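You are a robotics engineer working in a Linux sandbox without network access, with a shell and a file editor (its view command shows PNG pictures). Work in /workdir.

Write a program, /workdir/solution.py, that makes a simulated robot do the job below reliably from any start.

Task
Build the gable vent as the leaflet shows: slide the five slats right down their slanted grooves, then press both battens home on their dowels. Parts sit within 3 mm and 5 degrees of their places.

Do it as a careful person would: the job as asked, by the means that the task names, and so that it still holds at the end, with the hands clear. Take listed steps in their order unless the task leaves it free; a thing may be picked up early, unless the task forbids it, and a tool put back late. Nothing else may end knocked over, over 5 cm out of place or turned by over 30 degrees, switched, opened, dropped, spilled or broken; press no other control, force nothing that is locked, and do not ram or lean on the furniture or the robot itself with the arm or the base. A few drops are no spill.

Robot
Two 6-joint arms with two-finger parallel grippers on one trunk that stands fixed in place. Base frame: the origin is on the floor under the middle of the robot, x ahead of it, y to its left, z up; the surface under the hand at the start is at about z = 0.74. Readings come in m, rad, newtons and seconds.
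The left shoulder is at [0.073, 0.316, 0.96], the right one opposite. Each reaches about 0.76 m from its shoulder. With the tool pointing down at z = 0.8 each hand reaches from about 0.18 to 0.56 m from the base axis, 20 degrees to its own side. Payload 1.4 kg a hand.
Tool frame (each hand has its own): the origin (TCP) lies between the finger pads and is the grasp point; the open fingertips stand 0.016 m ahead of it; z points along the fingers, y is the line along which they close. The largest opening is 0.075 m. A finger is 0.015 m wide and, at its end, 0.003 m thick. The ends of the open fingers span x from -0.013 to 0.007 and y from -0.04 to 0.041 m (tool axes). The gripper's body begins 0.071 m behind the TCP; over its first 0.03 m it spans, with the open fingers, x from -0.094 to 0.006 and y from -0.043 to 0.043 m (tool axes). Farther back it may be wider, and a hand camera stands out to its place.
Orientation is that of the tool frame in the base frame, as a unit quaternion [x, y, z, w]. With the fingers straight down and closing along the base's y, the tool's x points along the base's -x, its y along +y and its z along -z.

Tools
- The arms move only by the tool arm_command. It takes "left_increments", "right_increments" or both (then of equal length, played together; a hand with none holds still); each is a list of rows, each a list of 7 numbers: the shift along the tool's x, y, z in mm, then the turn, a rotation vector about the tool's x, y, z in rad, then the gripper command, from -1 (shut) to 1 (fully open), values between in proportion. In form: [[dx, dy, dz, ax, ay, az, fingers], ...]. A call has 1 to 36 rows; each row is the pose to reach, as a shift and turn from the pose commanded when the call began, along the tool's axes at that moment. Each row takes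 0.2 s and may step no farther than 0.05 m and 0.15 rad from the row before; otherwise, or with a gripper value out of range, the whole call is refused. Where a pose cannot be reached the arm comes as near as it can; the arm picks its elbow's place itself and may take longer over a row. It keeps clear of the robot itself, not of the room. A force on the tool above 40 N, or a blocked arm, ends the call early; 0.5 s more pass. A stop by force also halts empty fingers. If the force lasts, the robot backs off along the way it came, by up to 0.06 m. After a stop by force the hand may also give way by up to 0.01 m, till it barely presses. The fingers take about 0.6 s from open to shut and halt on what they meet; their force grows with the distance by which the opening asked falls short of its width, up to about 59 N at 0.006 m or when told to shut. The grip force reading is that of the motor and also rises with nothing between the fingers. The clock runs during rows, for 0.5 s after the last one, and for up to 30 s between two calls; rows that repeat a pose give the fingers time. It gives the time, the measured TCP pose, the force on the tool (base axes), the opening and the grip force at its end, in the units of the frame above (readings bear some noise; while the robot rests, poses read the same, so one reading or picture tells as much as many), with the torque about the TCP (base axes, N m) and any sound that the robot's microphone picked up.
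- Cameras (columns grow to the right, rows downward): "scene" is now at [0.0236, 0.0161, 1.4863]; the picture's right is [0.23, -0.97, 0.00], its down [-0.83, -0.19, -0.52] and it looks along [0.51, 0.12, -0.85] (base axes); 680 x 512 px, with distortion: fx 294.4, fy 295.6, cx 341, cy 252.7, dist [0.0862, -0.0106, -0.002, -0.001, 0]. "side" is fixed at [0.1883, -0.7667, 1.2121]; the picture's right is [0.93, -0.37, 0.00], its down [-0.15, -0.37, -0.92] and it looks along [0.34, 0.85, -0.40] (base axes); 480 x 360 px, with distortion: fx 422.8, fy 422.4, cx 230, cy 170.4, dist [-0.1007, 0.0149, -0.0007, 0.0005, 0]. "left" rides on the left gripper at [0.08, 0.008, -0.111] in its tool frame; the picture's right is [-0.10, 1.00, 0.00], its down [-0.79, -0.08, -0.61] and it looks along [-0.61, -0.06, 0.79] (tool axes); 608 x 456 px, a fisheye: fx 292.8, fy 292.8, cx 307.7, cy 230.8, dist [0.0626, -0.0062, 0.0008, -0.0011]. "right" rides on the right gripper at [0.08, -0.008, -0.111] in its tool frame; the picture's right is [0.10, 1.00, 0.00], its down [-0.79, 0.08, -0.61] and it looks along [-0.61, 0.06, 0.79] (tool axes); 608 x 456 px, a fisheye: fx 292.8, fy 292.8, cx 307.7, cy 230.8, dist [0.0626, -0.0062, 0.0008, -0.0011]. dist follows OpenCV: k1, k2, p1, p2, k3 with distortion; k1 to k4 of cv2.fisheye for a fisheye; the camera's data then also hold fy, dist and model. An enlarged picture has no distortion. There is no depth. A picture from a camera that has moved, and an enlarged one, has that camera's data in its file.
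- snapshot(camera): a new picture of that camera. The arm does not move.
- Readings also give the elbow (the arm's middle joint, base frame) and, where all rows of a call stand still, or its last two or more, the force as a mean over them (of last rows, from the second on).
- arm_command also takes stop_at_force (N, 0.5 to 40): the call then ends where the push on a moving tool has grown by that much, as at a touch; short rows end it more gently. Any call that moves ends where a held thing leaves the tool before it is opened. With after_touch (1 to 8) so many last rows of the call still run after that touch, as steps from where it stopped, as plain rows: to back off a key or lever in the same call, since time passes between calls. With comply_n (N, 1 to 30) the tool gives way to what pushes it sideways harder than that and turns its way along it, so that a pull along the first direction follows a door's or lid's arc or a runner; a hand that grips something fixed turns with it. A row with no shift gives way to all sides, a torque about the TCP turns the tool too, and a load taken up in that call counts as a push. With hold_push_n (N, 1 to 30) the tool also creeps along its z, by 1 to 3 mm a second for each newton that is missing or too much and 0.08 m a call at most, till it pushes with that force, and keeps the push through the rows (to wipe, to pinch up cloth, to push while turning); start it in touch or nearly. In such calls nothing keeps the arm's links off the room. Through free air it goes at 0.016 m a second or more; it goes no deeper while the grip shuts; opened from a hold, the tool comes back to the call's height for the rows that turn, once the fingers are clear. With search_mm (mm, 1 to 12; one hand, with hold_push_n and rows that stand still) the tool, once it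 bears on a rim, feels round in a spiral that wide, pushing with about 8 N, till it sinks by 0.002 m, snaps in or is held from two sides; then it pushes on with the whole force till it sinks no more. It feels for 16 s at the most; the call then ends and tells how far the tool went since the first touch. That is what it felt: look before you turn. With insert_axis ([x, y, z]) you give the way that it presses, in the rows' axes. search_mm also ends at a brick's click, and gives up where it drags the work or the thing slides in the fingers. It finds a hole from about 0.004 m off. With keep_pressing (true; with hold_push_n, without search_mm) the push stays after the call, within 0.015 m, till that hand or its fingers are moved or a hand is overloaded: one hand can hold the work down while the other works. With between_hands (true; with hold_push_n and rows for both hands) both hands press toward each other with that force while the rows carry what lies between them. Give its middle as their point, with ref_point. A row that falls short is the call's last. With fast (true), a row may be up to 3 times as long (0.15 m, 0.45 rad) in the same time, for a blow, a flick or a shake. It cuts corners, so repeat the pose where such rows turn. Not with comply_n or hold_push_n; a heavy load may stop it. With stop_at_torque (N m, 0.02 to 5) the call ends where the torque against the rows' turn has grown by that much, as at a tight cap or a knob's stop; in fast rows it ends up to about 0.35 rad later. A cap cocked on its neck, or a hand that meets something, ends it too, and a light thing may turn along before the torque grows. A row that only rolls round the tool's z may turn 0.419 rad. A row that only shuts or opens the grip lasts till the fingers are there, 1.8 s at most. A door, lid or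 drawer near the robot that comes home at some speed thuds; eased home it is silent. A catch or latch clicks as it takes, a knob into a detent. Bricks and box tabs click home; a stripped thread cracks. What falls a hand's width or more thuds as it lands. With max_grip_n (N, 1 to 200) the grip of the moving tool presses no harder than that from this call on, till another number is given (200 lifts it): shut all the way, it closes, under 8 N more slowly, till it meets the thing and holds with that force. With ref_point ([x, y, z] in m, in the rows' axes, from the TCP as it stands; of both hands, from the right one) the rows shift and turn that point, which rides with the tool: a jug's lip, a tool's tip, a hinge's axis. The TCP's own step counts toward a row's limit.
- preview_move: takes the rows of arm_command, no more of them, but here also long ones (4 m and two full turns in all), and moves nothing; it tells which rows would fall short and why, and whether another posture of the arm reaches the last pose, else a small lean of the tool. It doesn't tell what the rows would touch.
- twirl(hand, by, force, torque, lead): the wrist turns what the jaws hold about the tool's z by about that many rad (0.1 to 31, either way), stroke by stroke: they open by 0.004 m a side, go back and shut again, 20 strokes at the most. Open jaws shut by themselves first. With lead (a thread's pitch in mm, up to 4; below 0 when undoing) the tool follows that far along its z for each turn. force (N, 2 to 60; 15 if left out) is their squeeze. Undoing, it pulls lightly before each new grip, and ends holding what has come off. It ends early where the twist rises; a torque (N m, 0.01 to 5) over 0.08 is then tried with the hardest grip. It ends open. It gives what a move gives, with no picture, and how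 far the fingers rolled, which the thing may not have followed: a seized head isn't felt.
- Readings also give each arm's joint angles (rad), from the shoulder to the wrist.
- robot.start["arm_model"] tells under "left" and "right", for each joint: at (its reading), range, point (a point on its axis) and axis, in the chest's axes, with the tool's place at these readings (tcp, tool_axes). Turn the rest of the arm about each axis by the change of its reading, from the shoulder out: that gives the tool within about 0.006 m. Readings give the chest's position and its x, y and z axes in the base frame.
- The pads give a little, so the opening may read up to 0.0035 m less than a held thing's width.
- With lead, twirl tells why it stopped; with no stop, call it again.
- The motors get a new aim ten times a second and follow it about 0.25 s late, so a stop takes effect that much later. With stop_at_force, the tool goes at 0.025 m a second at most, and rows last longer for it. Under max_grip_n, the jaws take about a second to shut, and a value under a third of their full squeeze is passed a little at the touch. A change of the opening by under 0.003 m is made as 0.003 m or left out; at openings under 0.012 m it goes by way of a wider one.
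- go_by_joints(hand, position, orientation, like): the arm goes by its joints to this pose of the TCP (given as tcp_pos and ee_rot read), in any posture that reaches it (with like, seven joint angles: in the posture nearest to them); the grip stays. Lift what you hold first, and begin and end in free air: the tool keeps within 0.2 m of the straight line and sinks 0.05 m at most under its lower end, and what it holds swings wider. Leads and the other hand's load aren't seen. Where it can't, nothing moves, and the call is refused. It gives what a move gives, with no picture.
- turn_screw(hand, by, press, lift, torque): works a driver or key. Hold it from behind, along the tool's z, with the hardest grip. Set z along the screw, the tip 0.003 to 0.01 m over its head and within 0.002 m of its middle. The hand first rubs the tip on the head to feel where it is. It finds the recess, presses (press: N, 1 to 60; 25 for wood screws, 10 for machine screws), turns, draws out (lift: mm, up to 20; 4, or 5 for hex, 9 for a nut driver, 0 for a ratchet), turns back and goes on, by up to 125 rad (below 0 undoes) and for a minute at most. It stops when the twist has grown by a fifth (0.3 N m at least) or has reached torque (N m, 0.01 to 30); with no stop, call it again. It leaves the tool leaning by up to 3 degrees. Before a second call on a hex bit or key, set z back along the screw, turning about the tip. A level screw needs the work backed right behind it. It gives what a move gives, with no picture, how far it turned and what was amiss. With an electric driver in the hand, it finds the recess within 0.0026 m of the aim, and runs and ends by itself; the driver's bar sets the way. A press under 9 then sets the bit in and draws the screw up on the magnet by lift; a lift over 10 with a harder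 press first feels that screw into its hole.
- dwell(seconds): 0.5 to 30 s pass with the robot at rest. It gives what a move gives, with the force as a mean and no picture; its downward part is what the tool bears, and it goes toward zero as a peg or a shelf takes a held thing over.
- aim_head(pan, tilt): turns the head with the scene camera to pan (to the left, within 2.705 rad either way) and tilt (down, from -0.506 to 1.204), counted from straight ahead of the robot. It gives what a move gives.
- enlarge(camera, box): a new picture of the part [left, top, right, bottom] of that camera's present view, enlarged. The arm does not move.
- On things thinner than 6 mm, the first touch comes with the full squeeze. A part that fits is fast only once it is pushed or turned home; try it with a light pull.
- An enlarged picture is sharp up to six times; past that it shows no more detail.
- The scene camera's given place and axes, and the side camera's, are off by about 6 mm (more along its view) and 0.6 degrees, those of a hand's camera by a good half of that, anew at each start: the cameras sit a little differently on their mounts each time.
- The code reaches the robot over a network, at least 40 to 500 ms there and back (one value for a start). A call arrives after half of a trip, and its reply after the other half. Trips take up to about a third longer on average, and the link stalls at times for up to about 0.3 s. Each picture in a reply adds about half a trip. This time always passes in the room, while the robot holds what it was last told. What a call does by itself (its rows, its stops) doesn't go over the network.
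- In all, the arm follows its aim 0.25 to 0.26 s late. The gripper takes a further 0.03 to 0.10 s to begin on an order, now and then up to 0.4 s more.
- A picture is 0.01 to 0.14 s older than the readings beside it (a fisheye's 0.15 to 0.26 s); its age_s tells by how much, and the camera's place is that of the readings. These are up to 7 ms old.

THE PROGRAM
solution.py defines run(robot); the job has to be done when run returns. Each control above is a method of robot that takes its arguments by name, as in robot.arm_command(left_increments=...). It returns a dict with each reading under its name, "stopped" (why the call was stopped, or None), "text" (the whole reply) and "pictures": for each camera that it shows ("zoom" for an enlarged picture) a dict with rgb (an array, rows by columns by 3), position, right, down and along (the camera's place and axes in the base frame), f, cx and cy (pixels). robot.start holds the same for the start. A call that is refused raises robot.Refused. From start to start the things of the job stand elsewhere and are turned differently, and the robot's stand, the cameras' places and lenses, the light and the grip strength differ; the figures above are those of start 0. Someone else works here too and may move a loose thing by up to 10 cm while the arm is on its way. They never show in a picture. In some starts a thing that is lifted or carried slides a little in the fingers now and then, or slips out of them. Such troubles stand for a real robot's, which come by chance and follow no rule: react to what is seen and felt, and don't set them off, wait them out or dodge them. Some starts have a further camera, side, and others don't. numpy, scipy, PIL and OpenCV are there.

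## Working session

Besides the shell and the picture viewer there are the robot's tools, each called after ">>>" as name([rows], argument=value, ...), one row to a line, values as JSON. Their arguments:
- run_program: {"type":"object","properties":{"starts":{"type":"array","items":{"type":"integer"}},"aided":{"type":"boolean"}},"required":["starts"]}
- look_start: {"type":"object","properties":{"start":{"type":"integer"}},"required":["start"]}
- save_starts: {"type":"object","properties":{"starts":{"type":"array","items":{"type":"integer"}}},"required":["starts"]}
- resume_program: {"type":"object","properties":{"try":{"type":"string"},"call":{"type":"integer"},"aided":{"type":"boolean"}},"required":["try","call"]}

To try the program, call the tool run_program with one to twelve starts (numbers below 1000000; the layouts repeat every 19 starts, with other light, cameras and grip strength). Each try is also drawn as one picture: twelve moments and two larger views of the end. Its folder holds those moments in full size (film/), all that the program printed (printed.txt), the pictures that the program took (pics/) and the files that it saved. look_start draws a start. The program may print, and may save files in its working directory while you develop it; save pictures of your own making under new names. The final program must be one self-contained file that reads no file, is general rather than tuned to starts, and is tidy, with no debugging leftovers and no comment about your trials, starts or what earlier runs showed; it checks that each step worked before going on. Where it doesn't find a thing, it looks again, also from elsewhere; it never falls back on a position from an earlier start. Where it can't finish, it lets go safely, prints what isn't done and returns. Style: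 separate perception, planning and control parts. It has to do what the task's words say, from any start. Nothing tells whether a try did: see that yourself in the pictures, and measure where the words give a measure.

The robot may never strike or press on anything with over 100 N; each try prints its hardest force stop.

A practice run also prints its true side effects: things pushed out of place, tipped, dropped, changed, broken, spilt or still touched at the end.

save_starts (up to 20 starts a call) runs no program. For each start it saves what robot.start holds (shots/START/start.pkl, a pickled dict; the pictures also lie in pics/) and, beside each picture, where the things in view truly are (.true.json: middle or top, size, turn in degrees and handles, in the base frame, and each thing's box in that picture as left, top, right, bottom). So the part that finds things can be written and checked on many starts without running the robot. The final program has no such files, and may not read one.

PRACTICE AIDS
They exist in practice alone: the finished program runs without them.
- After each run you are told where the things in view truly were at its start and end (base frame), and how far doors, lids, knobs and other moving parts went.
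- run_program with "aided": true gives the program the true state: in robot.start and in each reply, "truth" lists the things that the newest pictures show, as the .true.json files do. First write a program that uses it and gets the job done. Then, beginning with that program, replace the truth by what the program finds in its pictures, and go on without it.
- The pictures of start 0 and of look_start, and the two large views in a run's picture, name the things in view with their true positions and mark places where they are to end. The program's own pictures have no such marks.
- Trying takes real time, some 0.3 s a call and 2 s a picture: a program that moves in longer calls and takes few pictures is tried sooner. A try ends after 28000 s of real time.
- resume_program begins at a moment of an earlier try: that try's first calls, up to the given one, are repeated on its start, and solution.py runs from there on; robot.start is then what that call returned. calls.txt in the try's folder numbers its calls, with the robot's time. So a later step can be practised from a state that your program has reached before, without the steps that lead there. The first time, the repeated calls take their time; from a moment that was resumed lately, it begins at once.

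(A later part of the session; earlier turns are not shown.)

```bash
cd /workdir && cat src/a_geom.py src/b_parts.py
```

```text
"""Builds the gable vent: five slats into their slanted grooves, two battens onto their dowels."""
import functools
import itertools

import cv2
import numpy as np
from scipy.spatial import ConvexHull
from scipy.spatial.transform import Rotation

# =============================================================================
# Geometry helpers. A pose is a 4 x 4 matrix; lengths are metres.
# =============================================================================

MM = 1e-3
DEG = np.pi / 180


def pose(rotation=None, position=(0, 0, 0)):
    result = np.eye(4)
    if rotation is not None:
        result[:3, :3] = rotation
    result[:3, 3] = position
    return result


def shift(x=0.0, y=0.0, z=0.0):
    return pose(None, (x, y, z))


def turn(axis, angle):
    """One pose, or a stack of them for an array of angles."""
    c, s = np.cos(angle), np.sin(angle)
    i, j = {'x': (1, 2), 'y': (2, 0), 'z': (0, 1)}[axis]
    result = np.zeros(np.shape(angle) + (4, 4)) + np.eye(4)
    result[..., i, i], result[..., i, j], result[..., j, i], result[..., j, j] = c, -s, s, c
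    return result


def flat(x, y, z, yaw):
    return shift(x, y, z) @ turn('z', yaw)


def inverse(t):
    return pose(t[:3, :3].T, -t[:3, :3].T @ t[:3, 3])


def apply(t, points):
    return np.asarray(points) @ t[:3, :3].T + t[:3, 3]


def apply_each(poses, points):
    """The same points under each pose of a stack."""
    return np.swapaxes(poses[..., :3, :3] @ points.T + poses[..., :3, 3:], -1, -2)


def from_vector(v):
    """Pose from [shift, rotation vector]."""
    return pose(cv2.Rodrigues(np.array(v[3:], float))[0], v[:3])


def to_vector(t):
    return np.r_[t[:3, 3], Rotation.from_matrix(t[:3, :3]).as_rotvec()]


def blend(a, b, share):
    return a @ from_vector(to_vector(inverse(a) @ b) * share)


def apart(a, b):
    """Distance and angle between two poses."""
    v = to_vector(inverse(a) @ b)
    return np.linalg.norm(v[:3]), np.linalg.norm(v[3:])


def yaw_of(t):
    return np.arctan2(t[1, 0], t[0, 0])


def apart_in_plan(poses, other):
    """Distances and angles, as seen from above, between a stack of level poses and another one."""
    return (np.linalg.norm((poses - other)[:, :2, 3], axis=1),
            np.abs(wrap(np.arctan2(poses[:, 1, 0], poses[:, 0, 0]) - yaw_of(other))))


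def level(t, height):
    """The level pose at that height which is the same in plan."""
    return flat(*t[:2, 3], height, yaw_of(t))


def wrap(angle, period=2 * np.pi):
    return (angle + period / 2) % period - period / 2


def unit(v):
    return v / np.maximum(np.linalg.norm(v, axis=-1, keepdims=True), 1e-12)


# =============================================================================
# The kit's parts and the robot's own shape
# =============================================================================

BENCH_Z = 0.74
# Frame axes: origin in the middle of its top, x along the slats, grooves falling toward +y.
FRAME_SIZE = np.array([254.0, 305.0, 63.5]) * MM
FRAME_TOP = BENCH_Z + FRAME_SIZE[2]
WALL = 19 * MM
GROOVE_DEPTH, GROOVE_PITCH, GROOVES = 7 * MM, 46 * MM, 5
DOWEL_X, DOWEL_Y, DOWEL_HEIGHT, HOLE_RADIUS = 120 * MM, 141.7 * MM, 14.5 * MM, 4.6 * MM
SLAT_SIZE = np.array([228.0, 9.5, 70.0]) * MM
BATTEN_SIZE = np.array([305.0, 32.0, 16.0]) * MM
BATTEN_Z = BENCH_Z + BATTEN_SIZE[2] / 2
RACK_PITCH, RACK_SLAT_Z = 55 * MM, BENCH_Z + 47 * MM
AXES = np.eye(3)
# A slat or a batten lies along its x. These turns lead from its top to each of its long faces, and end for end.
FACES = turn('x', np.arange(4) * 90 * DEG)
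EITHER_END = turn('z', np.array([0, np.pi]))


def slat_seat(groove):
    """A seated slat in the frame's axes: its z points up the groove."""
    return shift(0, -83.9 * MM + groove * GROOVE_PITCH, -29.5 * MM) @ turn('x', 45 * DEG)


def batten_seat(stile):
    return shift(stile * DOWEL_X, 0, BATTEN_SIZE[2] / 2) @ turn('z', 90 * DEG)


def rack_slot(slot):
    return shift(y=(slot - 2) * RACK_PITCH)


def box_corners(low, high):
    return np.array(list(itertools.product(*zip(low, high))))


class Solid:
    """A convex piece of matter, for tests of sight lines and of clearance."""

    def __init__(self, corners):
        self.corners = np.asarray(corners, float)
        planes = np.unique(np.round(ConvexHull(self.corners).equations, 6), axis=0)
        self.normals, self.offsets = planes[:, :3], planes[:, 3]
        self.rim = np.vstack([self.corners, [(a + b) / 2 for a, b in itertools.combinations(self.corners, 2)]])

    def skin(self, spacing):
        """Points all over the surface."""
        points = []
        for a, b, c in self.corners[ConvexHull(self.corners).simplices]:
            a, b, c = min(itertools.permutations((a, b, c)), key=lambda t: -np.linalg.norm(t[1] - t[2]))
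            u, v = np.meshgrid(*(np.linspace(0, 1, int(np.linalg.norm(end - a) / spacing) + 2) for end in (b, c)))
            inside = u + v < 1.001
            points.append(a + np.outer(u[inside], b - a) + np.outer(v[inside], c - a))
        return np.unique(np.round(np.vstack(points), 4), axis=0)

    def distance(self, points):
        """Never more than the true distance; below 0 inside."""
        return (points @ self.normals.T + self.offsets).max(-1)

    def hides(self, eye, points, margin):
        """Whether the solid, grown by margin, stands between the eye and each point."""
        start = self.normals @ eye + self.offsets - margin
        if start.max() < 0:
            return np.zeros(len(points), bool)
        slope = (points - eye) @ self.normals.T
        slope[np.abs(slope) < 1e-12] = 1e-12
        crossing = -start / slope
        enters = np.where(slope < 0, crossing, 0).max(1)
        leaves = np.where(slope > 0, crossing, 1).min(1)
        return np.maximum(enters, 0) < np.minimum(leaves, 1)


class Shape:
    """Points along a part's edges, each with the two faces that meet there, and the part's solids."""

    def __init__(self, spacing=3 * MM):
        self.spacing = spacing
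        self.solids, self.size = [], None
        self.edges = 0
        self.samples = np.zeros((0, 15))

    def add_edge(self, a, b, face1, face2, bevel=0.0, trust=1.0):
        a, b = np.array(a, float), np.array(b, float)
        length = np.linalg.norm(b - a)
        count = max(2, int(length / self.spacing) - 1)
        end = min(3 * MM / length, 0.35)
        points = a + np.linspace(end, 1 - end, count)[:, None] * (b - a)
        common = np.r_[(b - a) / length, unit(np.array(face1, float)), unit(np.array(face2, float)),
                       bevel, trust, self.edges]
        self.samples = np.vstack([self.samples, np.c_[points, np.tile(common, (count, 1))]])
        self.edges += 1

    def add_box(self, size, bevel):
        self.size, half = size, size / 2
        for along in range(3):
            i, j = (along + 1) % 3, (along + 2) % 3
            for si, sj in itertools.product((-1, 1), repeat=2):
                middle = si * half[i] * AXES[i] + sj * half[j] * AXES[j]
                self.add_edge(middle - half[along] * AXES[along], middle + half[along] * AXES[along],
                              si * AXES[i], sj * AXES[j], bevel)
        self.solids.append(Solid(box_corners(-half, half)))
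        return self


def frame_shape():
    shape = Shape()
    (wide, long, _), high = FRAME_SIZE / 2, FRAME_SIZE[2]
    inner, rail, back, mesh = wide - WALL, long - WALL, wide - WALL + GROOVE_DEPTH, -59.6 * MM
    x, y, z = AXES
    for s in (-1, 1):
        shape.add_edge((s * wide, -long, 0), (s * wide, long, 0), z, s * x)
        shape.add_edge((s * wide, -long, -high), (s * wide, long, -high), s * x, -z, trust=0.4)
        shape.add_edge((s * inner, -rail, mesh), (s * inner, rail, mesh), -s * x, -z, trust=0.4)
        shape.add_edge((-inner, s * long, 0), (inner, s * long, 0), z, s * y, 1 * MM)
        shape.add_edge((-inner, s * rail, 0), (inner, s * rail, 0), z, -s * y, 1 * MM)
        shape.add_edge((-wide, s * long, -high), (wide, s * long, -high), s * y, -z, trust=0.4)
        shape.add_edge((-inner, s * rail, mesh), (inner, s * rail, mesh), -s * y, -z, trust=0.4)
        for t in (-1, 1):
            shape.add_edge((s * wide, t * long, 0), (s * wide, t * long, -high), s * x, t * y)
            shape.add_edge((s * inner, t * long, 0), (s * wide, t * long, 0), z, t * y)
        land = -rail
        for groove in range(GROOVES):
            near, lip = np.array([-125.6, -104.0]) * MM + groove * GROOVE_PITCH
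            shape.add_edge((s * inner, land, 0), (s * inner, near, 0), z, -s * x, 1 * MM)
            shape.add_edge((s * back, near, 0), (s * back, lip, 0), z, -s * x)
            shape.add_edge((s * inner, lip, 0), (s * back, lip, 0), z, -y - z)
            shape.add_edge((s * inner, lip + 5.5 * MM, -7 * MM), (s * inner, lip + 48 * MM, -49.5 * MM),
                           -s * x, -y - z, trust=0.4)
            land = lip
        shape.add_edge((s * inner, land, 0), (s * inner, rail, 0), z, -s * x, 1 * MM)
        shape.solids.append(Solid(box_corners((s * inner, -long, -high), (s * wide, long, 0))))
        shape.solids.append(Solid(box_corners((-inner, s * rail, -high), (inner, s * long, 0))))
    return shape


def batten_shape():
    shape = Shape().add_box(BATTEN_SIZE, 1.2 * MM)
    for end, face in itertools.product((-1, 1), (AXES[2], -AXES[2])):
        for outward in turn('z', np.arange(6) * 60 * DEG)[:, :3, 0]:
            rim = end * DOWEL_Y * AXES[0] + face * BATTEN_SIZE / 2 + HOLE_RADIUS * outward
            along = np.cross(face, outward) * 2 * MM
            shape.add_edge(rim - along, rim + along, face, -outward, trust=0.4)
    return shape


def rack_shape():
    """The pale rack only hides things; it is found by the slats that stand in it."""
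    shape, foot = Shape(), BENCH_Z - RACK_SLAT_Z
    for s in (-1, 1):
        shape.solids.append(Solid(box_corners((s * 64 * MM, -135 * MM, foot), (s * 85 * MM, 135 * MM, foot + 34 * MM))))
    return shape


def finger_shape():
    """The outline of the fully open fingers, as the hand's own camera sees it."""
    shape = Shape(spacing=1 * MM)
    for s in (-1, 1):
        tip, kink, knuckle, toe, heel = np.array([(7.2, 39.3, 17.6), (7.9, 44.3, -13.9), (8.4, 55.7, -42.5),
                                                  (-2.9, 37.5, 18.6), (-42.3, 38.0, -35.0)]) * (1, s, 1) * MM
        shape.add_edge(tip, kink, (1, 0, 0), (0, s, 0))
        shape.add_edge(kink, knuckle, (1, 0, 0), (0, s, 0))
        shape.add_edge(toe, heel, (0, -s, 0), (-0.83, 0, 0.56))
    return shape


@functools.lru_cache(None)
def gripper_solids(opening):
    """Body, wrist, camera and fingers in the tool's axes."""
    opening = max(opening, 1 * MM)
    solids = [Solid(box_corners((-95, -45, -112), (8, 45, -71)) * MM),
              Solid(box_corners((-78, -34, -200), (-10, 34, -112)) * MM),
              Solid(box_corners((-10, -20, -165), (100, 20, -113)) * MM),
              Solid(box_corners((-90, -opening / MM / 2, -71), (8, opening / MM / 2, -55)) * MM)]
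    sections = ((17, -5, 3), (-14, -28, 7), (-41, -52, 19), (-53, -91, 22), (-71, -94, 22))
    for s in (-1, 1):
        for pair in zip(sections, sections[1:]):
            solids.append(Solid([(x * MM, s * (opening / 2 + y * MM), z * MM) for z, heel, thick in pair
                                 for x in (heel, 8) for y in (0, thick)]))
    return solids


FRAME = frame_shape()
SLAT = Shape().add_box(SLAT_SIZE, 1.2 * MM)
BATTEN = batten_shape()
RACK = rack_shape()
FINGERS = finger_shape()
# Upper arm, forearm and wrist, each in the axes of the joint that carries it.
LINKS = (Solid(box_corners((-45, -50, -40), (45, 50, 300)) * MM),
         Solid(np.vstack([box_corners((-45, -50, -40), (45, 50, 100)), box_corners((210, -35, 25), (280, 35, 95))]) * MM),
         Solid(box_corners((-40, -40, -110), (40, 40, 30)) * MM))
STAND_FRONT, STAND_TOP, TRUNK_FRONT = 0.17, 0.91, 0.02
```

```bash
cd /workdir && cat src/c_vision.py
```

```text
# =============================================================================
# Perception: fitting the parts' edges to pictures
# =============================================================================

DIRECTIONS = 16


class Estimate:
    """A pose with its uncertainty: spreads of shift and turn along its own axes, 0 where it is known.
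    It may ride on another estimate, its base; `local` is then given in the axes of that one."""

    def __init__(self, local, spread=(0,) * 6, base=None):
        self.base, self.local = base, local.copy()
        self.loosen(spread)

    @property
    def pose(self):
        return self.local if self.base is None else self.base.pose @ self.local

    def loosen(self, spread):
        self.prior, self.spread = self.local.copy(), np.array(spread, float)
        self.free, self.doubt = np.flatnonzero(self.spread), self.spread
        return self

    def rides_on(self, other):
        return self is other or (self.base is not None and self.base.rides_on(other))

    def deviation(self):
        return to_vector(inverse(self.prior) @ self.local)[self.free] / self.spread[self.free]

    def nudge(self, steps):
        vector = np.zeros(6)
        vector[self.free] = steps * self.spread[self.free]
        self.local = self.local @ from_vector(vector)

    def motion(self, points):
        """How points that ride on this pose move for one spread of each free direction: N x 3 x free."""
        place = self.pose
        axes, arms = place[:3, :3].T, points - place[:3, 3]
        columns = [np.broadcast_to(axes[i], points.shape) if i < 3 else np.cross(axes[i - 3], arms) for i in self.free]
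        return np.stack(columns, -1) * self.spread[self.free]


def spreads(distance, angle):
    return (distance,) * 3 + (angle,) * 3


def on_bench(distance, angle):
    return distance, distance, 0, 0, 0, angle


class Body(Estimate):
    def __init__(self, shape, local, spread=(0,) * 6, base=None):
        super().__init__(local, spread, base)
        self.shape = shape


def smoothstep(value, low, high):
    return np.clip((value - low) / (high - low), 0, 1)


def woodiness(rgb):
    """0 to 1 for each pixel: warmer than the picture's greys, or burnt out."""
    red, blue = rgb[..., 0], rgb[..., 2]
    warmth = (red - blue) / (red + blue + 12)
    lit = warmth[(red + blue > 120) & (red < 250)]
    neutral = np.clip(np.percentile(lit, 15), -0.2, 0.2) if lit.size > 500 else 0.0
    return np.maximum(smoothstep(warmth - neutral, 0.10, 0.26), smoothstep(red, 246, 253))


def darkness(rgb):
    return 1 - smoothstep(rgb.max(-1), 70, 130)


def reported_place(data):
    return pose(Rotation.from_matrix(np.c_[data['right'], data['down'], data['along']]).as_matrix(), data['position'])


class Picture:
    """One picture with its lens. `screens` are (estimate, solid) pairs of the robot that may block the view."""

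    def __init__(self, data, camera, screens=(), matter=woodiness):
        self.camera, self.screens = camera, list(screens)
        self.focal = np.array([data['f'], data.get('fy', data['f'])])
        self.centre = np.array([data['cx'], data['cy']])
        self.model, self.dist = data.get('model'), data.get('dist')
        self.rgb = cv2.GaussianBlur(np.asarray(data['rgb'], np.float32), (0, 0), 0.6)
        self.size = np.array(self.rgb.shape[1::-1])
        self.planes = np.dstack([self.rgb, matter(self.rgb)])
        self._maps = {}

    def freeze(self):
        """Keeps the camera and the screens where they are now, so that the picture stays valid when the arms move."""
        self.camera = Estimate(self.camera.pose)
        self.screens = [(Estimate(estimate.pose), solid) for estimate, solid in self.screens]
        return self

    def project(self, points):
        """Pixels of points given in the camera's axes."""
        x, y, z = np.moveaxis(points, -1, 0)
        if self.model == 'fisheye':
            radius = np.maximum(np.hypot(x, y), 1e-9)
            angle = np.minimum(np.arctan2(radius, z), 1.5)
            scale = angle * np.polyval([*self.dist[3::-1], 1], angle ** 2) / radius
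            return np.stack([x * scale, y * scale], -1) * self.focal + self.centre
        x, y = x / np.maximum(z, 1e-3), y / np.maximum(z, 1e-3)
        if self.model is not None:
            k1, k2, p1, p2, k3 = self.dist
            r2 = np.minimum(x * x + y * y, 4.0)
            scale = 1 + r2 * (k1 + r2 * (k2 + r2 * k3))
            x, y = (x * scale + 2 * p1 * x * y + p2 * (r2 + 2 * x * x),
                    y * scale + p1 * (r2 + 2 * y * y) + 2 * p2 * x * y)
        return np.stack([x, y], -1) * self.focal + self.centre

    def pixels(self, points):
        return self.project(apply(inverse(self.camera.pose), points))

    def shows(self, pixels, border=5):
        inside = np.all((pixels > border) & (pixels < self.size - 1 - border), -1)
        if self.model == 'fisheye':
            inside &= np.linalg.norm(pixels - self.centre, axis=-1) < 1.1 * self.focal[0]
        return inside

    def sample(self, pixels):
        pixels = pixels.astype(np.float32)
        return cv2.remap(self.planes, pixels[..., 0], pixels[..., 1], cv2.INTER_LINEAR, borderMode=cv2.BORDER_REPLICATE)

    def edge_maps(self, blur):
        """For each direction, how well a wooden edge that faces that way is seen within about `blur` pixels."""
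        if 0 not in self._maps:
            self._maps[0] = direction_maps(self.planes)
        if blur not in self._maps:
            self._maps[blur] = widened(self._maps[0], blur)
        return self._maps[blur]


def edge_strength(inner, outer, further_in, further_out):
    """0 to 1: a step in colour with wood on its inner side and something else, or darker wood, outside."""
    step = outer[..., :3] - inner[..., :3]
    contrast = np.sqrt((step ** 2).sum(-1)) / ((inner[..., 0] + outer[..., 0]) / 2 + 50)
    toward_brighter_wood = further_out[..., 3] * (step[..., 0] > 0)
    return contrast ** 2 / (contrast ** 2 + 0.16 ** 2) * (0.1 + 0.9 * further_in[..., 3]) * (1 - 0.45 * toward_brighter_wood)


def direction_maps(planes):
    """For each direction, the strength of straight edges that face that way, at half the size."""
    small = cv2.resize(planes, None, fx=0.5, fy=0.5, interpolation=cv2.INTER_AREA)

    def moved(image, angle, across, along=0.0):
        offset = turn('z', angle)[:2, :2] @ (across, along)
        return cv2.warpAffine(image, np.c_[np.eye(2), -offset], small.shape[1::-1], borderMode=cv2.BORDER_REPLICATE)

    maps = []
    for angle in np.arange(DIRECTIONS) * 2 * np.pi / DIRECTIONS:
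        inner, outer = moved(small, angle, -1), moved(small, angle, 1)
        strength = edge_strength(inner, outer, inner, outer)
        maps.append(np.minimum(np.minimum(moved(strength, angle, 0, -2), moved(strength, angle, 0, 2)), strength))
    return np.array(maps)


def widened(maps, blur):
    reach = 2 * int(blur / 4) + 1
    disc = cv2.getStructuringElement(cv2.MORPH_ELLIPSE, (reach, reach))
    return np.array([cv2.GaussianBlur(cv2.dilate(layer, disc), (0, 0), blur / 3) for layer in maps])


def direction_index(vectors):
    return np.round(np.arctan2(vectors[..., 1], vectors[..., 0]) / (2 * np.pi) * DIRECTIONS).astype(int) % DIRECTIONS


class Outline:
    """The edges of one body that one picture should show."""

    def __init__(self, picture, body, bodies):
        self.picture, self.body = picture, body
        eye = picture.camera.pose[:3, 3]
        samples = body.shape.samples
        points = apply(body.pose, samples[:, :3])
        tangent, face1, face2 = (samples[:, i:i + 3] @ body.pose[:3, :3].T for i in (3, 6, 9))
        sight = unit(points - eye)
        facing1, facing2 = -(face1 * sight).sum(1), -(face2 * sight).sum(1)
        crease = (facing1 > 0.04) & (facing2 > 0.04)
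        lighter = np.maximum(face1[:, 2], 0) - np.maximum(face2[:, 2], 0)
        keep = np.where(crease, np.abs(lighter) > 0.4, np.maximum(facing1, facing2) > 0.04)
        # On a bevel the edge is seen at the outer border of a silhouette and near the dark border of a crease.
        on_face2 = np.where(crease, np.where(lighter > 0, 0.75, 0.25), (facing1 > facing2) == (facing1 + facing2 > 0))
        on_face2 = on_face2[:, None]
        points = points - samples[:, 12:13] * (on_face2 * face1 + (1 - on_face2) * face2)
        outward = np.where(crease[:, None], (face2 - face1) * np.sign(lighter)[:, None], face1 + face2)
        pixels = picture.pixels(points)
        keep &= picture.shows(pixels) & ((points - eye) @ picture.camera.pose[:3, 2] > 0.02)
        keep &= np.abs((tangent * sight).sum(1)) < 0.97
        index = np.flatnonzero(keep)
        blockers = [(b.pose, s, -1.5 * MM if b is body else -0.3 * MM) for b in bodies for s in b.shape.solids]
        blockers += [(e.pose, s, 2 * MM) for e, s in picture.screens]
        for place, solid, margin in blockers if len(index) else ():
            back = inverse(place)
            index = index[~solid.hides(apply(back, eye), apply(back, points[index]), margin)]
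        self.points, self.pixels = points[index], pixels[index]
        # Points of one edge share their errors, so a long edge counts for less than its length.
        edge = samples[index, 14].astype(int)
        self.trust = samples[index, 13] / np.sqrt(np.bincount(edge)[edge])
        self.lens = np.stack([picture.pixels(self.points + 0.1 * MM * axis) - self.pixels for axis in AXES], -1) / (0.1 * MM)
        self.along = unit(np.einsum('nij,nj->ni', self.lens, tangent[index]))
        self.across = self.along[:, ::-1] * (1, -1)
        self.across *= np.where(np.einsum('ni,nij,nj->n', self.across, self.lens, outward[index]) < 0, -1, 1)[:, None]

    def flow(self, estimate):
        """Pixels moved for one spread of each free direction of an estimate: N x 2 x free."""
        sign = int(self.body.rides_on(estimate)) - int(self.picture.camera.rides_on(estimate))
        return sign * self.lens @ estimate.motion(self.points)

    def measure(self, reach):
        """Finds the nearest good edge across each point: sets its `offset` in pixels and its `strength`."""
        steps = np.arange(-2 * reach - 5, 2 * reach + 6) / 2
        line = self.pixels[:, None] + steps[None, :, None] * self.across[:, None]
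        profile = sum(self.picture.sample(line + side * self.along[:, None]) for side in (-1.5, 0, 1.5)) / 3
        strength = edge_strength(profile[:, 2:-6], profile[:, 6:-2], profile[:, :-8], profile[:, 8:])
        slope = np.linalg.norm(profile[:, 6:-2, :3] - profile[:, 2:-6, :3], axis=-1)
        before, at, after = slope[:, :-2], slope[:, 1:-1], slope[:, 2:]
        steps, strength = steps[5:-5], strength[:, 1:-1] * ((at >= before) & (at > after))
        best = np.argmax(strength * np.sqrt(at) * np.exp(-0.5 * (steps / (0.7 * reach)) ** 2), 1)
        pick = np.arange(len(best)), best
        curve = np.minimum(before[pick] - 2 * at[pick] + after[pick], -1e-6)
        self.offset = steps[best] + np.clip(0.25 * (before[pick] - after[pick]) / curve, -0.25, 0.25)
        self.strength = strength[pick]
        return self

    def agreement(self):
        return smoothstep(self.strength, 0.08, 0.4) * np.exp(-0.5 * (self.offset / 1.2) ** 2)


class Scene:
    """Pictures and bodies whose poses are estimated together."""

    def __init__(self, pictures, bodies):
        self.pictures, self.bodies = list(pictures), list(bodies)

    def outlines(self, bodies=None, pictures=None):
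        found = [Outline(picture, body, self.bodies) for picture in pictures or self.pictures
                 for body in bodies or self.bodies if len(body.shape.samples)]
        return [outline for outline in found if len(outline.points)]

    def support(self, bodies=None, pictures=None):
        """The share of the expected edges that the pictures bear out, and how much was expected."""
        outlines = [outline.measure(2) for outline in self.outlines(bodies, pictures)]
        expected = sum(outline.trust.sum() for outline in outlines)
        return sum(outline.trust @ outline.agreement() for outline in outlines) / max(expected, 1), expected

    def refine(self, estimates, bodies=None, pictures=None, reaches=(5, 4, 3, 2, 2)):
        """Robust least squares on the distances between expected and seen edges."""
        estimates = [estimate for estimate in estimates if len(estimate.free)]
        bounds = np.cumsum([0] + [len(estimate.free) for estimate in estimates])
        for reach in reaches:
            outlines = [outline.measure(reach) for outline in self.outlines(bodies, pictures)]
            if not outlines or not estimates:
                return
            slopes = np.vstack([np.hstack([np.einsum('ni,nij->nj', o.across, o.flow(e)) for e in estimates])
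                                for o in outlines])
            offsets = np.concatenate([o.offset for o in outlines])
            weights = 4 * np.concatenate([o.strength * o.trust for o in outlines])
            deviation = np.concatenate([estimate.deviation() for estimate in estimates])
            step = np.zeros(bounds[-1])
            for scale in (0.6 * reach, 0.4 * reach, 0.3 * reach):
                weighted = slopes.T * (weights / (1 + ((offsets - slopes @ step) / scale) ** 2))
                information = weighted @ slopes + np.eye(len(step))
                step = np.linalg.solve(information, weighted @ offsets - deviation)
            covariance = np.linalg.inv(information)
            for estimate, low, high in zip(estimates, bounds, bounds[1:]):
                estimate.nudge(step[low:high])
                estimate.doubt = np.zeros(6)
                estimate.doubt[estimate.free] = np.sqrt(np.diag(covariance))[low:high] * estimate.spread[estimate.free]

    def search(self, estimate, bodies=None, pictures=None):
        """Seeks one estimate within its whole spread with a swarm of guesses, then refines the best of them."""
        random = np.random.default_rng(0)
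        outlines = [outline for outline in self.outlines(bodies, pictures) if outline.flow(estimate).any()]
        if not outlines:
            return
        thin = max(1, sum(len(o.points) for o in outlines) // 250)
        pieces = [(o.picture, o.pixels[::thin], o.flow(estimate)[::thin], o.trust[::thin], direction_index(o.across[::thin]))
                  for o in outlines]
        total = sum(piece[3].sum() for piece in pieces)
        deviation = estimate.deviation()

        def merit(guesses, blur):
            result = -0.003 * ((guesses + deviation) ** 2).sum(1)
            for picture, pixels, flow, trust, direction in pieces:
                maps = picture.edge_maps(blur)
                moved = (pixels.ravel() + guesses @ flow.reshape(-1, flow.shape[2]).T).reshape(len(guesses), -1, 2)
                cells = np.clip((moved / 2 + 0.25).astype(int), 0, np.array(maps.shape[:0:-1]) - 1)
                result = result + maps[direction, cells[..., 1], cells[..., 0]] @ trust / total
            return result

        flows = np.vstack([piece[2].reshape(-1, len(deviation)) for piece in pieces])
        metric = 2 * flows.T @ flows / len(flows)
        guesses = np.vstack([np.zeros(len(deviation)), random.normal(size=(3000, len(deviation))) * 1.2 - deviation])
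        for blur, kept in ((12, 80), (12, 60), (6, 50), (6, 40), (6, 30), (3, 20), (3, 12), (3, 4)):
            ranked = guesses[np.argsort(-merit(guesses, blur))[:400]]
            leaders = distinct(ranked, metric, blur / 2 if kept > 4 else 3, kept)
            scatter = np.linalg.cholesky(np.linalg.inv(metric / (blur / 3) ** 2 + 2 * np.eye(len(metric))))
            offspring = np.repeat(leaders, 1600 // len(leaders), 0)
            guesses = np.vstack([leaders, offspring + random.normal(size=offspring.shape) @ scatter.T])
        start, results = estimate.local, []
        for leader in leaders:
            estimate.local = start
            estimate.nudge(leader)
            self.refine([estimate], bodies, pictures, reaches=(6, 4, 2))
            results.append((self.support(bodies, pictures)[0] - 0.003 * (estimate.deviation() ** 2).sum(), estimate.local))
        estimate.local = max(results, key=lambda result: result[0])[1]

    def search_wider(self, estimate, spread, bodies, pictures):
        """Where the fit is poor, seeks an estimate once more with a wider spread. Returns whether that clearly helped."""
        share, start, usual = self.support(bodies, pictures)[0], estimate.local, estimate.spread
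        if share < 0.76:
            estimate.spread = spread
            self.search(estimate, bodies, pictures)
            estimate.spread = usual
            if self.support(bodies, pictures)[0] < share + 0.09:
                estimate.local = start
        return estimate.local is not start

    def slide(self, body):
        """Tries a long body at other places along its length, which only its ends tell apart.
        Returns whether one of them is clearly better."""
        start, spread, results = body.local, body.spread, [(self.support([body])[0] + 0.09, body.local)]
        for offset in np.arange(-30, 31, 3) * MM:
            body.local = start @ shift(offset)
            self.refine([body.loosen(spread)], [body], reaches=(3, 2))
            results.append((self.support([body])[0], body.local))
        body.local = max(results, key=lambda result: result[0])[1]
        body.loosen(spread)
        return body.local is not start


def distinct(ranked, metric, distance, count):
    """The first `count` of the ranked vectors that lie at least `distance` apart."""
    kept = []
    while len(ranked) and len(kept) < count:
        kept.append(ranked[0])
        gaps = ranked - ranked[0]
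        ranked = ranked[np.einsum('ni,ij,nj->n', gaps, metric, gaps) > distance ** 2]
    return np.array(kept)


class Swarm:
    """Seeks a box that may lie in any way, by those edges in a scene which its bodies don't account for."""

    BLURS = (14, 14, 14, 7, 7, 7, 4, 4)

    def __init__(self, scene, shape):
        self.pictures, self.size, self.maps = scene.pictures, shape.size, []
        samples = shape.samples[shape.samples[:, 13] == 1][::6]
        self.points, self.face1, self.face2 = (samples[:, i:i + 3] for i in (0, 6, 9))
        for picture in scene.pictures:
            maps = direction_maps(picture.planes)
            known = np.zeros(maps.shape[1:], np.uint8)
            for outline in scene.outlines(pictures=[picture]):
                known[tuple((outline.pixels[:, ::-1] / 2 + 0.25).astype(int).T)] = 1
            maps *= 1 - cv2.dilate(known, np.ones((3, 3)))
            self.maps.append({blur: widened(maps, blur) for blur in set(self.BLURS)})

    @staticmethod
    def poses(guesses):
        """From rows of x, y, z, yaw, pitch and roll."""
        poses = turn('z', guesses[:, 3]) @ turn('y', guesses[:, 4]) @ turn('x', wrap(guesses[:, 5], np.pi))
        poses[:, :3, 3] = guesses[:, :3]
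        return poses

    def merit(self, guesses, blur):
        poses, total = self.poses(guesses), 0.0
        first_is_lighter = poses[:, 2, :3] @ (self.face1 - self.face2).T > 0
        for picture, maps in zip(self.pictures, self.maps):
            local = inverse(picture.camera.pose) @ poses
            eyes = -np.einsum('nji,nj->ni', local[:, :3, :3], local[:, :3, 3])
            sees1, sees2 = (eyes @ face.T > (self.points * face).sum(1) for face in (self.face1, self.face2))
            pixels, onward = (picture.project(apply_each(local, self.points + step * np.cross(self.face1, self.face2)))
                              for step in (0, MM))
            outward = (onward - pixels)[..., ::-1] * (1, -1) * np.where(sees1 & (first_is_lighter | ~sees2), 1, -1)[..., None]
            cells = np.clip((pixels / 2 + 0.25).astype(int), 0, picture.size // 2 - 1)
            seen = maps[blur][direction_index(outward), cells[..., 1], cells[..., 0]]
            total = total + (seen * (sees1 | sees2) * picture.shows(pixels)).mean(1)
        lowest = poses[:, 2, 3] - np.abs(poses[:, 2, :3]) @ self.size / 2
        return total * (lowest > BENCH_Z - blur * MM)

    def places(self, middle, reach, count):
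        """The likeliest poses within reach of a point in plan."""
        random, levers = np.random.default_rng(0), np.array([1, 1, 1, 0.08, 0.08, 0.02])
        low, high = np.r_[middle - reach, BENCH_Z, 0, -0.3, 0], np.r_[middle + reach, BENCH_Z + 0.09, np.pi, 0.3, np.pi]
        guesses = random.uniform(low, high, (80000, 6))
        for blur, kept in zip(self.BLURS, np.geomspace(300, count, len(self.BLURS)).round().astype(int)):
            merits = np.concatenate([self.merit(batch, blur) for batch in np.array_split(guesses, len(guesses) // 2000)])
            leaders = distinct(guesses[np.argsort(-merits)], np.diag(levers ** 2), 12 * MM, kept)
            offspring = np.repeat(leaders, 6000 // len(leaders), 0)
            guesses = np.vstack([leaders, offspring + random.normal(size=offspring.shape) * blur * MM / 3 / levers])
        return self.poses(leaders)


class PlanView:
    """The edges that pictures show in one level plane, as seen from straight above."""

    CELL = 2.5 * MM

    def __init__(self, pictures, height, low, high, known):
        self.low = np.array(low)
        xs, ys = (np.arange(a - self.CELL / 4, b, self.CELL / 2) for a, b in zip(low, high))
        grid = np.stack(np.meshgrid(xs[:len(xs) // 2 * 2], ys[:len(ys) // 2 * 2], [height]), -1)[:, :, 0]
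        best, seen = 0.0, False
        for picture in pictures:
            pixels = picture.pixels(grid)
            visible = picture.shows(pixels[::2, ::2]) & ~self._explained(picture, pixels[::2, ::2], known)
            best = np.maximum(best, direction_maps(picture.sample(pixels)) * visible)
            seen = seen | visible
        self.maps = widened(np.maximum(best, 0.15 * ~seen).astype(np.float32), 5)

    @staticmethod
    def _explained(picture, pixels, known):
        """Where the picture shows bodies that are known already."""
        covered = np.zeros(picture.size[::-1], np.uint8)
        for body in known:
            for solid in body.shape.solids:
                hull = picture.pixels(apply(body.pose, solid.rim))
                cv2.fillConvexPoly(covered, cv2.convexHull(np.clip(hull, -9999, 9999).astype(np.int32)), 1)
        pixels = pixels.astype(np.float32)
        return cv2.remap(cv2.dilate(covered, np.ones((3, 3))), pixels[..., 0], pixels[..., 1], cv2.INTER_NEAREST) > 0

    def matches(self, points, outward, count):
        """The best (x, y, yaw) for an outline that looks much the same after half a turn."""
        pad = int(np.hypot(*np.abs(points).max(0)) / self.CELL) + 2
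        padded = np.pad(self.maps, ((0, 0), (pad, pad), (pad, pad)))
        rows, columns = self.maps.shape[1:]
        yaws = np.arange(0, 180, 3) * DEG
        scores = np.zeros((len(yaws), (rows + 1) // 2, (columns + 1) // 2), np.float32)
        for score, rotation in zip(scores, turn('z', yaws)[:, :2, :2]):
            cells = np.round(points @ rotation.T / self.CELL).astype(int) + pad
            for (column, row), direction in zip(cells, direction_index(outward @ rotation.T)):
                score += padded[direction, row:row + rows:2, column:column + columns:2]
        found = []
        for _ in range(count):
            k, row, column = np.unravel_index(np.argmax(scores), scores.shape)
            found.append((*(self.low + 2 * self.CELL * np.array([column, row])), yaws[k]))
            scores[np.abs(wrap(yaws - yaws[k], np.pi)) < 10 * DEG, max(row - 3, 0):row + 4, max(column - 3, 0):column + 4] = 0
        return found


def top_outline(root, bodies):
    """The topmost level edges of bodies: their middle as a level pose, and their points and outward directions."""
    plan, rows = level(root.pose, root.pose[2, 3]), []
    for body in bodies:
        place, samples = inverse(plan) @ body.pose, body.shape.samples
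        face1, face2 = (samples[:, i:i + 3] @ place[:3, :3].T for i in (6, 9))
        outward = np.where(face1[:, 2:] > 0.9, face2, face1)
        rows.append(np.c_[apply(place, samples[:, :3]), outward[:, :2]][np.maximum(face1[:, 2], face2[:, 2]) > 0.9])
    rows = np.vstack(rows)
    rows = rows[np.abs(rows[:, 2] - np.percentile(rows[:, 2], 50, method='lower')) < 4 * MM]
    middle = (rows[:, :3].min(0) + rows[:, :3].max(0)) / 2
    rows = rows[np.linspace(0, len(rows) - 1, 90).astype(int)]
    return plan @ shift(*middle), rows[:, :2] - middle[:2], rows[:, 3:]
```

```bash
cd /workdir && cat src/d_kin.py src/e_arm.py
```

```text
# =============================================================================
# The arms' kinematics
# =============================================================================

class ArmModel:
    """Closed-form kinematics of one arm (base yaw, three pitch joints, wrist yaw, roll) for one pose or a stack."""

    SHOULDER_OFFSET, UPPER, FORE = 0.02, 0.264, (0.245, 0.06)
    WRIST, TOOL, CRANK = 0.074, 0.1663, 0.044
    LEAST_BEND = 0.3

    def __init__(self, side, start):
        data = start['arm_model'][side]
        self.sign = 1.0 if side == 'right' else -1.0
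        self.base = np.array(start['chest position']) + [*data['point'][0][:2], 0.0]
        self.limits = np.delete(np.array(data['range']), 2, axis=0)
        self.straight = np.arctan2(self.FORE[1], self.FORE[0])
        self.limits[2, 0] = self.straight + self.LEAST_BEND

    def links(self, joints):
        """Poses of the shoulder, elbow, wrist pitch joint, wrist yaw joint and tool."""
        q = np.moveaxis(joints, -1, 0)
        shoulder = shift(*self.base) @ turn('z', self.sign * q[0]) @ shift(self.SHOULDER_OFFSET) @ turn('y', q[1])
        elbow = shoulder @ shift(z=self.UPPER) @ turn('y', q[2] - np.pi / 2)
        wrist = elbow @ shift(self.FORE[0], 0, self.FORE[1]) @ turn('y', q[3] - np.pi / 2)
        hand = wrist @ shift(z=-self.WRIST) @ turn('x', -self.sign * (q[4] - np.pi / 2))
        tool = hand @ turn('z', -self.sign * q[5]) @ turn('y', np.pi) @ shift(self.CRANK, 0, self.TOOL)
        return shoulder, elbow, wrist, hand, tool

    def tool(self, joints):
        return self.links(joints)[-1]

    def joints(self, tool):
        """Joint angles for a tool pose. Beyond the arm's reach the elbow comes out bent backward."""
        x, y, z = np.moveaxis((tool @ shift(-self.CRANK, 0, -self.TOOL))[..., :3, 3] - self.base, -1, 0)
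        heading = np.arctan2(y, x)
        local = turn('z', -heading) @ tool
        pitch = np.arctan2(-local[..., 0, 2], -local[..., 2, 2])
        swing = np.arcsin(np.clip(local[..., 1, 2], -1, 1))
        rest = turn('x', -swing) @ turn('y', -pitch) @ local
        roll = np.arctan2(-rest[..., 0, 1], rest[..., 1, 1])
        out = np.hypot(x, y) - self.SHOULDER_OFFSET + self.WRIST * np.sin(pitch)
        up = z + self.WRIST * np.cos(pitch)
        fore = np.hypot(*self.FORE)
        cosine = (out ** 2 + up ** 2 - self.UPPER ** 2 - fore ** 2) / (2 * self.UPPER * fore)
        bend = np.arccos(np.clip(cosine, -1, 1)) - np.maximum(cosine - 1, 0)
        lean = np.arctan2(out, up) - np.arctan2(fore * np.sin(bend), self.UPPER + fore * np.cos(bend))
        elbow = bend + self.straight
        return np.stack([self.sign * heading, lean, elbow, wrap(pitch + np.pi - lean - elbow),
                         np.pi / 2 - self.sign * swing, -self.sign * roll], -1)

    def room(self, joints):
        """The least angle left to a joint's limit; below 0 where the pose can't be taken."""
        return np.minimum(joints - self.limits[:, 0], self.limits[:, 1] - joints).min(-1)


class Calibration:
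    """Where the tool truly is for given joint readings. Learns the errors of the joints' zeros,
    of the arm's foot and of the tool's seat from the places at which the hand camera finds itself."""

    PRIOR = np.r_[np.array([0.7, 1.2, 2.0, 2.5, 1.2, 2.5]) * DEG, 4 * MM, 4 * MM, 2 * MM, spreads(2 * MM, 0.4 * DEG)]
    SCATTER = np.array(spreads(1.3 * MM, 0.22 * DEG))
    WIDEST = np.array(spreads(9 * MM, 2.7 * DEG))

    def __init__(self, model):
        self.model, self.sightings = model, []
        self.errors, self.covariance = np.zeros(15), np.eye(15)

    def tool(self, joints, errors=None):
        errors = (self.errors if errors is None else errors) * self.PRIOR
        return shift(*errors[6:9]) @ self.model.tool(joints + errors[:6]) @ from_vector(errors[9:])

    def links(self, joints):
        errors = self.errors * self.PRIOR
        return [shift(*errors[6:9]) @ link for link in self.model.links(joints + errors[:6])[:3]]

    def joints(self, tool):
        errors = self.errors * self.PRIOR
        return self.model.joints(shift(*-errors[6:9]) @ tool @ inverse(from_vector(errors[9:]))) - errors[:6]

    def room(self, joints):
        """The least angle left to a limit, both as the joints read and as they truly stand."""
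        return np.minimum(self.model.room(joints), self.model.room(joints + (self.errors * self.PRIOR)[:6]))

    def _slopes(self, joints):
        back = inverse(self.tool(joints))
        return np.array([to_vector(back @ self.tool(joints, self.errors + step)) for step in np.eye(15) / 100]).T * 100

    def spread(self, joints):
        slopes = self._slopes(joints)
        return np.minimum(np.sqrt(np.diag(slopes @ self.covariance @ slopes.T) + self.SCATTER ** 2), self.WIDEST)

    def learn(self, joints, seen, doubt):
        self.sightings = [s for s in self.sightings if np.abs(s[0] - joints).max() > 0.1]
        self.sightings.append((joints, seen, np.hypot(doubt, self.SCATTER)))
        for robust in (0, 1):
            information, pull = np.eye(15), -self.errors
            for q, place, noise in self.sightings:
                slopes, miss = self._slopes(q) / noise[:, None], to_vector(inverse(self.tool(q)) @ place) / noise
                weight = 1 / (1 + robust * (miss @ miss) / 30)
                information, pull = information + weight * slopes.T @ slopes, pull + weight * slopes.T @ miss
            self.covariance = np.linalg.inv(information)
            self.errors = self.errors + self.covariance @ pull


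# =============================================================================
# Control: moving the arms
# =============================================================================

FULL_OPENING = 75 * MM
OUT_OF_REACH = 'out of reach'


class Setback(Exception):
    """A step did not work out."""


class Arm:
    """One arm. Its methods take the poses at which the tool is truly to be, not those that it would read."""

    TRAIL = np.array([2.5, 6.0, 1.5, 0.0, 4.0, 2.2]) * 1e-3   # how far friction lets each joint trail its aim
    STIFFNESS = np.array([80.0, 80.0, 80.0, 10.0, 10.0, 10.0])   # N m for each rad that a joint trails its aim
    ROW_SHIFT, ROW_TURN = 30 * MM, 0.1

    def __init__(self, rig, side):
        self.rig, self.side = rig, side
        self.model = ArmModel(side, rig.robot.start)
        self.calibration = Calibration(self.model)
        self.hand, self.lens = Estimate(np.eye(4)), None
        self.correction, self.is_placed = np.eye(4), False
        self.load, self.held_gap = None, 0.0
        self.read(rig.robot.start)
        self.aim, self.slack, self.opening = self.joints, np.zeros(6), self.gap
        self.free_lead = np.zeros(6)

    def read(self, reply):
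        self.reading = pose(Rotation.from_quat(reply[self.side + '_ee_rot']).as_matrix(), reply[self.side + '_tcp_pos'])
        self.joints = self.model.joints(self.reading)
        self.gap = reply[self.side + '_finger_gap']
        self.force = np.array(reply[self.side + '_ft_force'])
        self.hand.local = self.calibration.tool(self.joints) @ self.correction

    @property
    def pose(self):
        return self.hand.pose

    def sighted(self, learn):
        """Takes over the place at which vision has just put the hand."""
        if learn:
            self.calibration.learn(self.joints, self.pose, self.hand.doubt)
        self.correction = inverse(self.calibration.tool(self.joints)) @ self.pose
        self.is_placed = True

    def joints_for(self, tool):
        return self.calibration.joints(tool @ inverse(self.correction))

    def room_at(self, tool):
        return self.calibration.room(self.calibration.joints(tool))

    def solids(self, joints=None):
        """(estimate, solid) pairs of the links and the gripper, as they stand or at other joint angles."""
        hand = self.hand if joints is None else Estimate(self.calibration.tool(joints))
        links = self.calibration.links(self.joints if joints is None else joints)
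        gripper = gripper_solids(round(self.gap, 3))
        return [(Estimate(link), solid) for link, solid in zip(links, LINKS)] + [(hand, solid) for solid in gripper]

    def solids_at(self, tool):
        """(pose, solid) pairs of the links and the gripper at another tool pose."""
        return [(estimate.pose, solid) for estimate, solid in self.solids(self.calibration.joints(tool))]

    def _rows(self, start, aims):
        back, fingers = inverse(self.model.tool(start)), float(np.clip(2 * self.opening / FULL_OPENING - 1, -1, 1))
        rows, last = [], np.zeros(3)
        for aim in aims:
            offset, rotation = np.split(to_vector(back @ self.model.tool(aim)), 2)
            last = min(rotation, rotation - 2 * np.pi * unit(rotation), key=lambda v: np.linalg.norm(v - last))
            rows.append([*(offset / MM).tolist(), *last.tolist(), fingers])
        return {self.side + '_increments': rows}

    def _play(self, aims, **options):
        """Sends joint aims as rows. Returns why they were cut short, if they were."""
        self.is_placed = False
        for first in range(0, len(aims), 30):
            reply = self.rig.call('arm_command', **self._rows(self.aim, aims[first:first + 30]), **options)
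            for aim in aims[first:first + 30]:
                self.slack, self.aim = np.clip(self.slack + aim - self.aim, -self.TRAIL, self.TRAIL), aim
            if reply['stopped'] or OUT_OF_REACH in reply['text']:
                self.aim, self.slack = self.joints, np.zeros(6)
                return reply['stopped'] or OUT_OF_REACH
        return None

    def may_follow(self, path):
        """Whether the robot itself finds every one of these joint readings in reach and clear of its body."""
        some = path[np.unique(np.linspace(0, len(path) - 1, 20).astype(int))]
        return 'fall short' not in self.rig.call('preview_move', **self._rows(self.joints, some))['text']

    @property
    def lead(self):
        """How far the aim lies beyond the joints, to make up for weight and other loads."""
        return self.aim - self.slack - self.joints

    def follow(self, path, pace=1.0, lead=None, may_stop=False):
        """Goes through joint readings, keeping the present lead unless another is given, and comes to rest.
        Before each stretch it takes up the slack of the joints that turn back."""
        lead, slack, last, corners = self.lead if lead is None else lead, self.slack, self.joints, [self.aim]
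        for joints in path:
            share = smoothstep(np.abs(joints - last), 0.5e-3, 2e-3)
            slack = slack + share * (self.TRAIL * np.sign(joints - last) - slack)
            corners += [last + lead + slack, joints + lead + slack]
            last = joints
        fine = np.vstack([np.linspace(a, b, 8, endpoint=False) for a, b in zip(corners, corners[1:])] + [corners[-1]])
        tools = self.model.tool(fine)
        steps = [max(distance / self.ROW_SHIFT, angle / self.ROW_TURN) for distance, angle in map(apart, tools, tools[1:])]
        progress = np.r_[0, np.cumsum(steps)] / pace + np.arange(len(fine)) * 1e-9
        count = int(np.ceil(1.25 * progress[-1]))
        time = np.arange(1, count + 1) / count
        eased = (time - 0.25 * np.sin(2 * np.pi * time) / (2 * np.pi)) * progress[-1]
        aims = np.stack([np.interp(eased, progress, column) for column in fine.T], -1)
        stopped = self._play([*aims, aims[-1], aims[-1]])
        distance, angle = apart(self.reading, self.model.tool(path[-1]))
        if self.has_dropped():
            raise Setback(f'the {self.side} hand has lost its load')
        if distance > 70 * MM or angle > 20 * DEG:
            self.aim, self.slack = self.joints, np.zeros(6)
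            raise Setback(f'the {self.side} arm did not get where it should')
        if stopped and not may_stop and (stopped != OUT_OF_REACH or distance > 10 * MM or angle > 3 * DEG):
            raise Setback(f'the {self.side} arm was stopped: {stopped}')

    def glide(self, *targets, pace=0.4, lead=None):
        """Goes in straight lines through the targets."""
        path = []
        for start, end in zip((self.pose,) + targets, targets):
            distance, angle = apart(start, end)
            count = int(max(distance / (15 * MM), angle / 0.08)) + 1
            path += [self.joints_for(blend(start, end, (i + 1) / count)) for i in range(count)]
        if self.calibration.room(np.array(path)).min() < min(-0.1, self.calibration.room(self.joints) - 0.02):
            raise Setback(f'the {self.side} arm does not reach that far')
        self.follow(path, pace, lead)
        note('    glide', self.side[0], len(path), md(to_vector(inverse(targets[-1]) @ self.pose)), self.force, 'room %.2f' % self.calibration.room(self.joints))

    def settle(self, target, within=1.2 * MM, tries=4):
        """Corrects until the tool is at the target; a turn counts as the shift that it makes 0.1 m away."""
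        last = np.inf
        for _ in range(tries):
            distance, angle = apart(self.pose, target)
            if distance < within and angle * 0.1 < within * 0.6:
                return
            if distance > max(0.85 * last, 8 * MM):
                raise Setback(f'something is in the way of the {self.side} hand')
            last = distance
            self.glide(target)

    def travel(self, path):
        """Goes a long way through free air, slowing down at each corner."""
        self.aim, self.correction = self.joints + self.slack, np.eye(4)
        for corner in path:
            self.follow([corner])
        self.free_lead = self.lead

    def bear(self, force, lead):
        """Leans on what the tool touches with a force, given in the base's axes, on top of that lead."""
        slopes = (self.model.tool(self.joints + 1e-5 * np.eye(6)) - self.model.tool(self.joints))[:, :3, 3] / 1e-5
        self.follow([self.joints], 0.25, lead + slopes @ force / self.STIFFNESS, may_stop=True)

    def press(self, force, lead):
        self.bear(force, lead)
        note('press', force, self.force, self.gap * 1000)
        self.follow([self.joints], 0.6, lead)

    def has_dropped(self):
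        return self.load is not None and self.gap < self.held_gap / 2

    def open(self, opening):
        self.opening = opening
        self._play([self.aim] * 3)

    def close(self, force=200):
        self.opening = 0.0
        self._play([self.aim] * 6, max_grip_n=force)


class Rig:
    """The robot: two arms and its cameras."""

    def __init__(self, robot):
        self.robot, self.snaps = robot, 0
        self.left, self.right = Arm(self, 'left'), Arm(self, 'right')
        self.arms = (self.left, self.right)

    def other(self, arm):
        return self.left if arm is self.right else self.right

    def fitter(self, part):
        """The arm that fits such a part: the one on whose side it lies at first."""
        return self.left if part.shape is SLAT else self.right

    def call(self, control, **arguments):
        try:
            reply = getattr(self.robot, control)(**arguments)
        except self.robot.Refused as refusal:
            raise Setback(f'{control} was refused: {refusal}') from refusal
        self.snaps += any('heard' in line and 'snap' in line for line in reply['text'].splitlines())
        if 'left_tcp_pos' in reply:
            for arm in self.arms:
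                arm.read(reply)
        return reply

    def screens(self):
        return self.left.solids() + self.right.solids()
```

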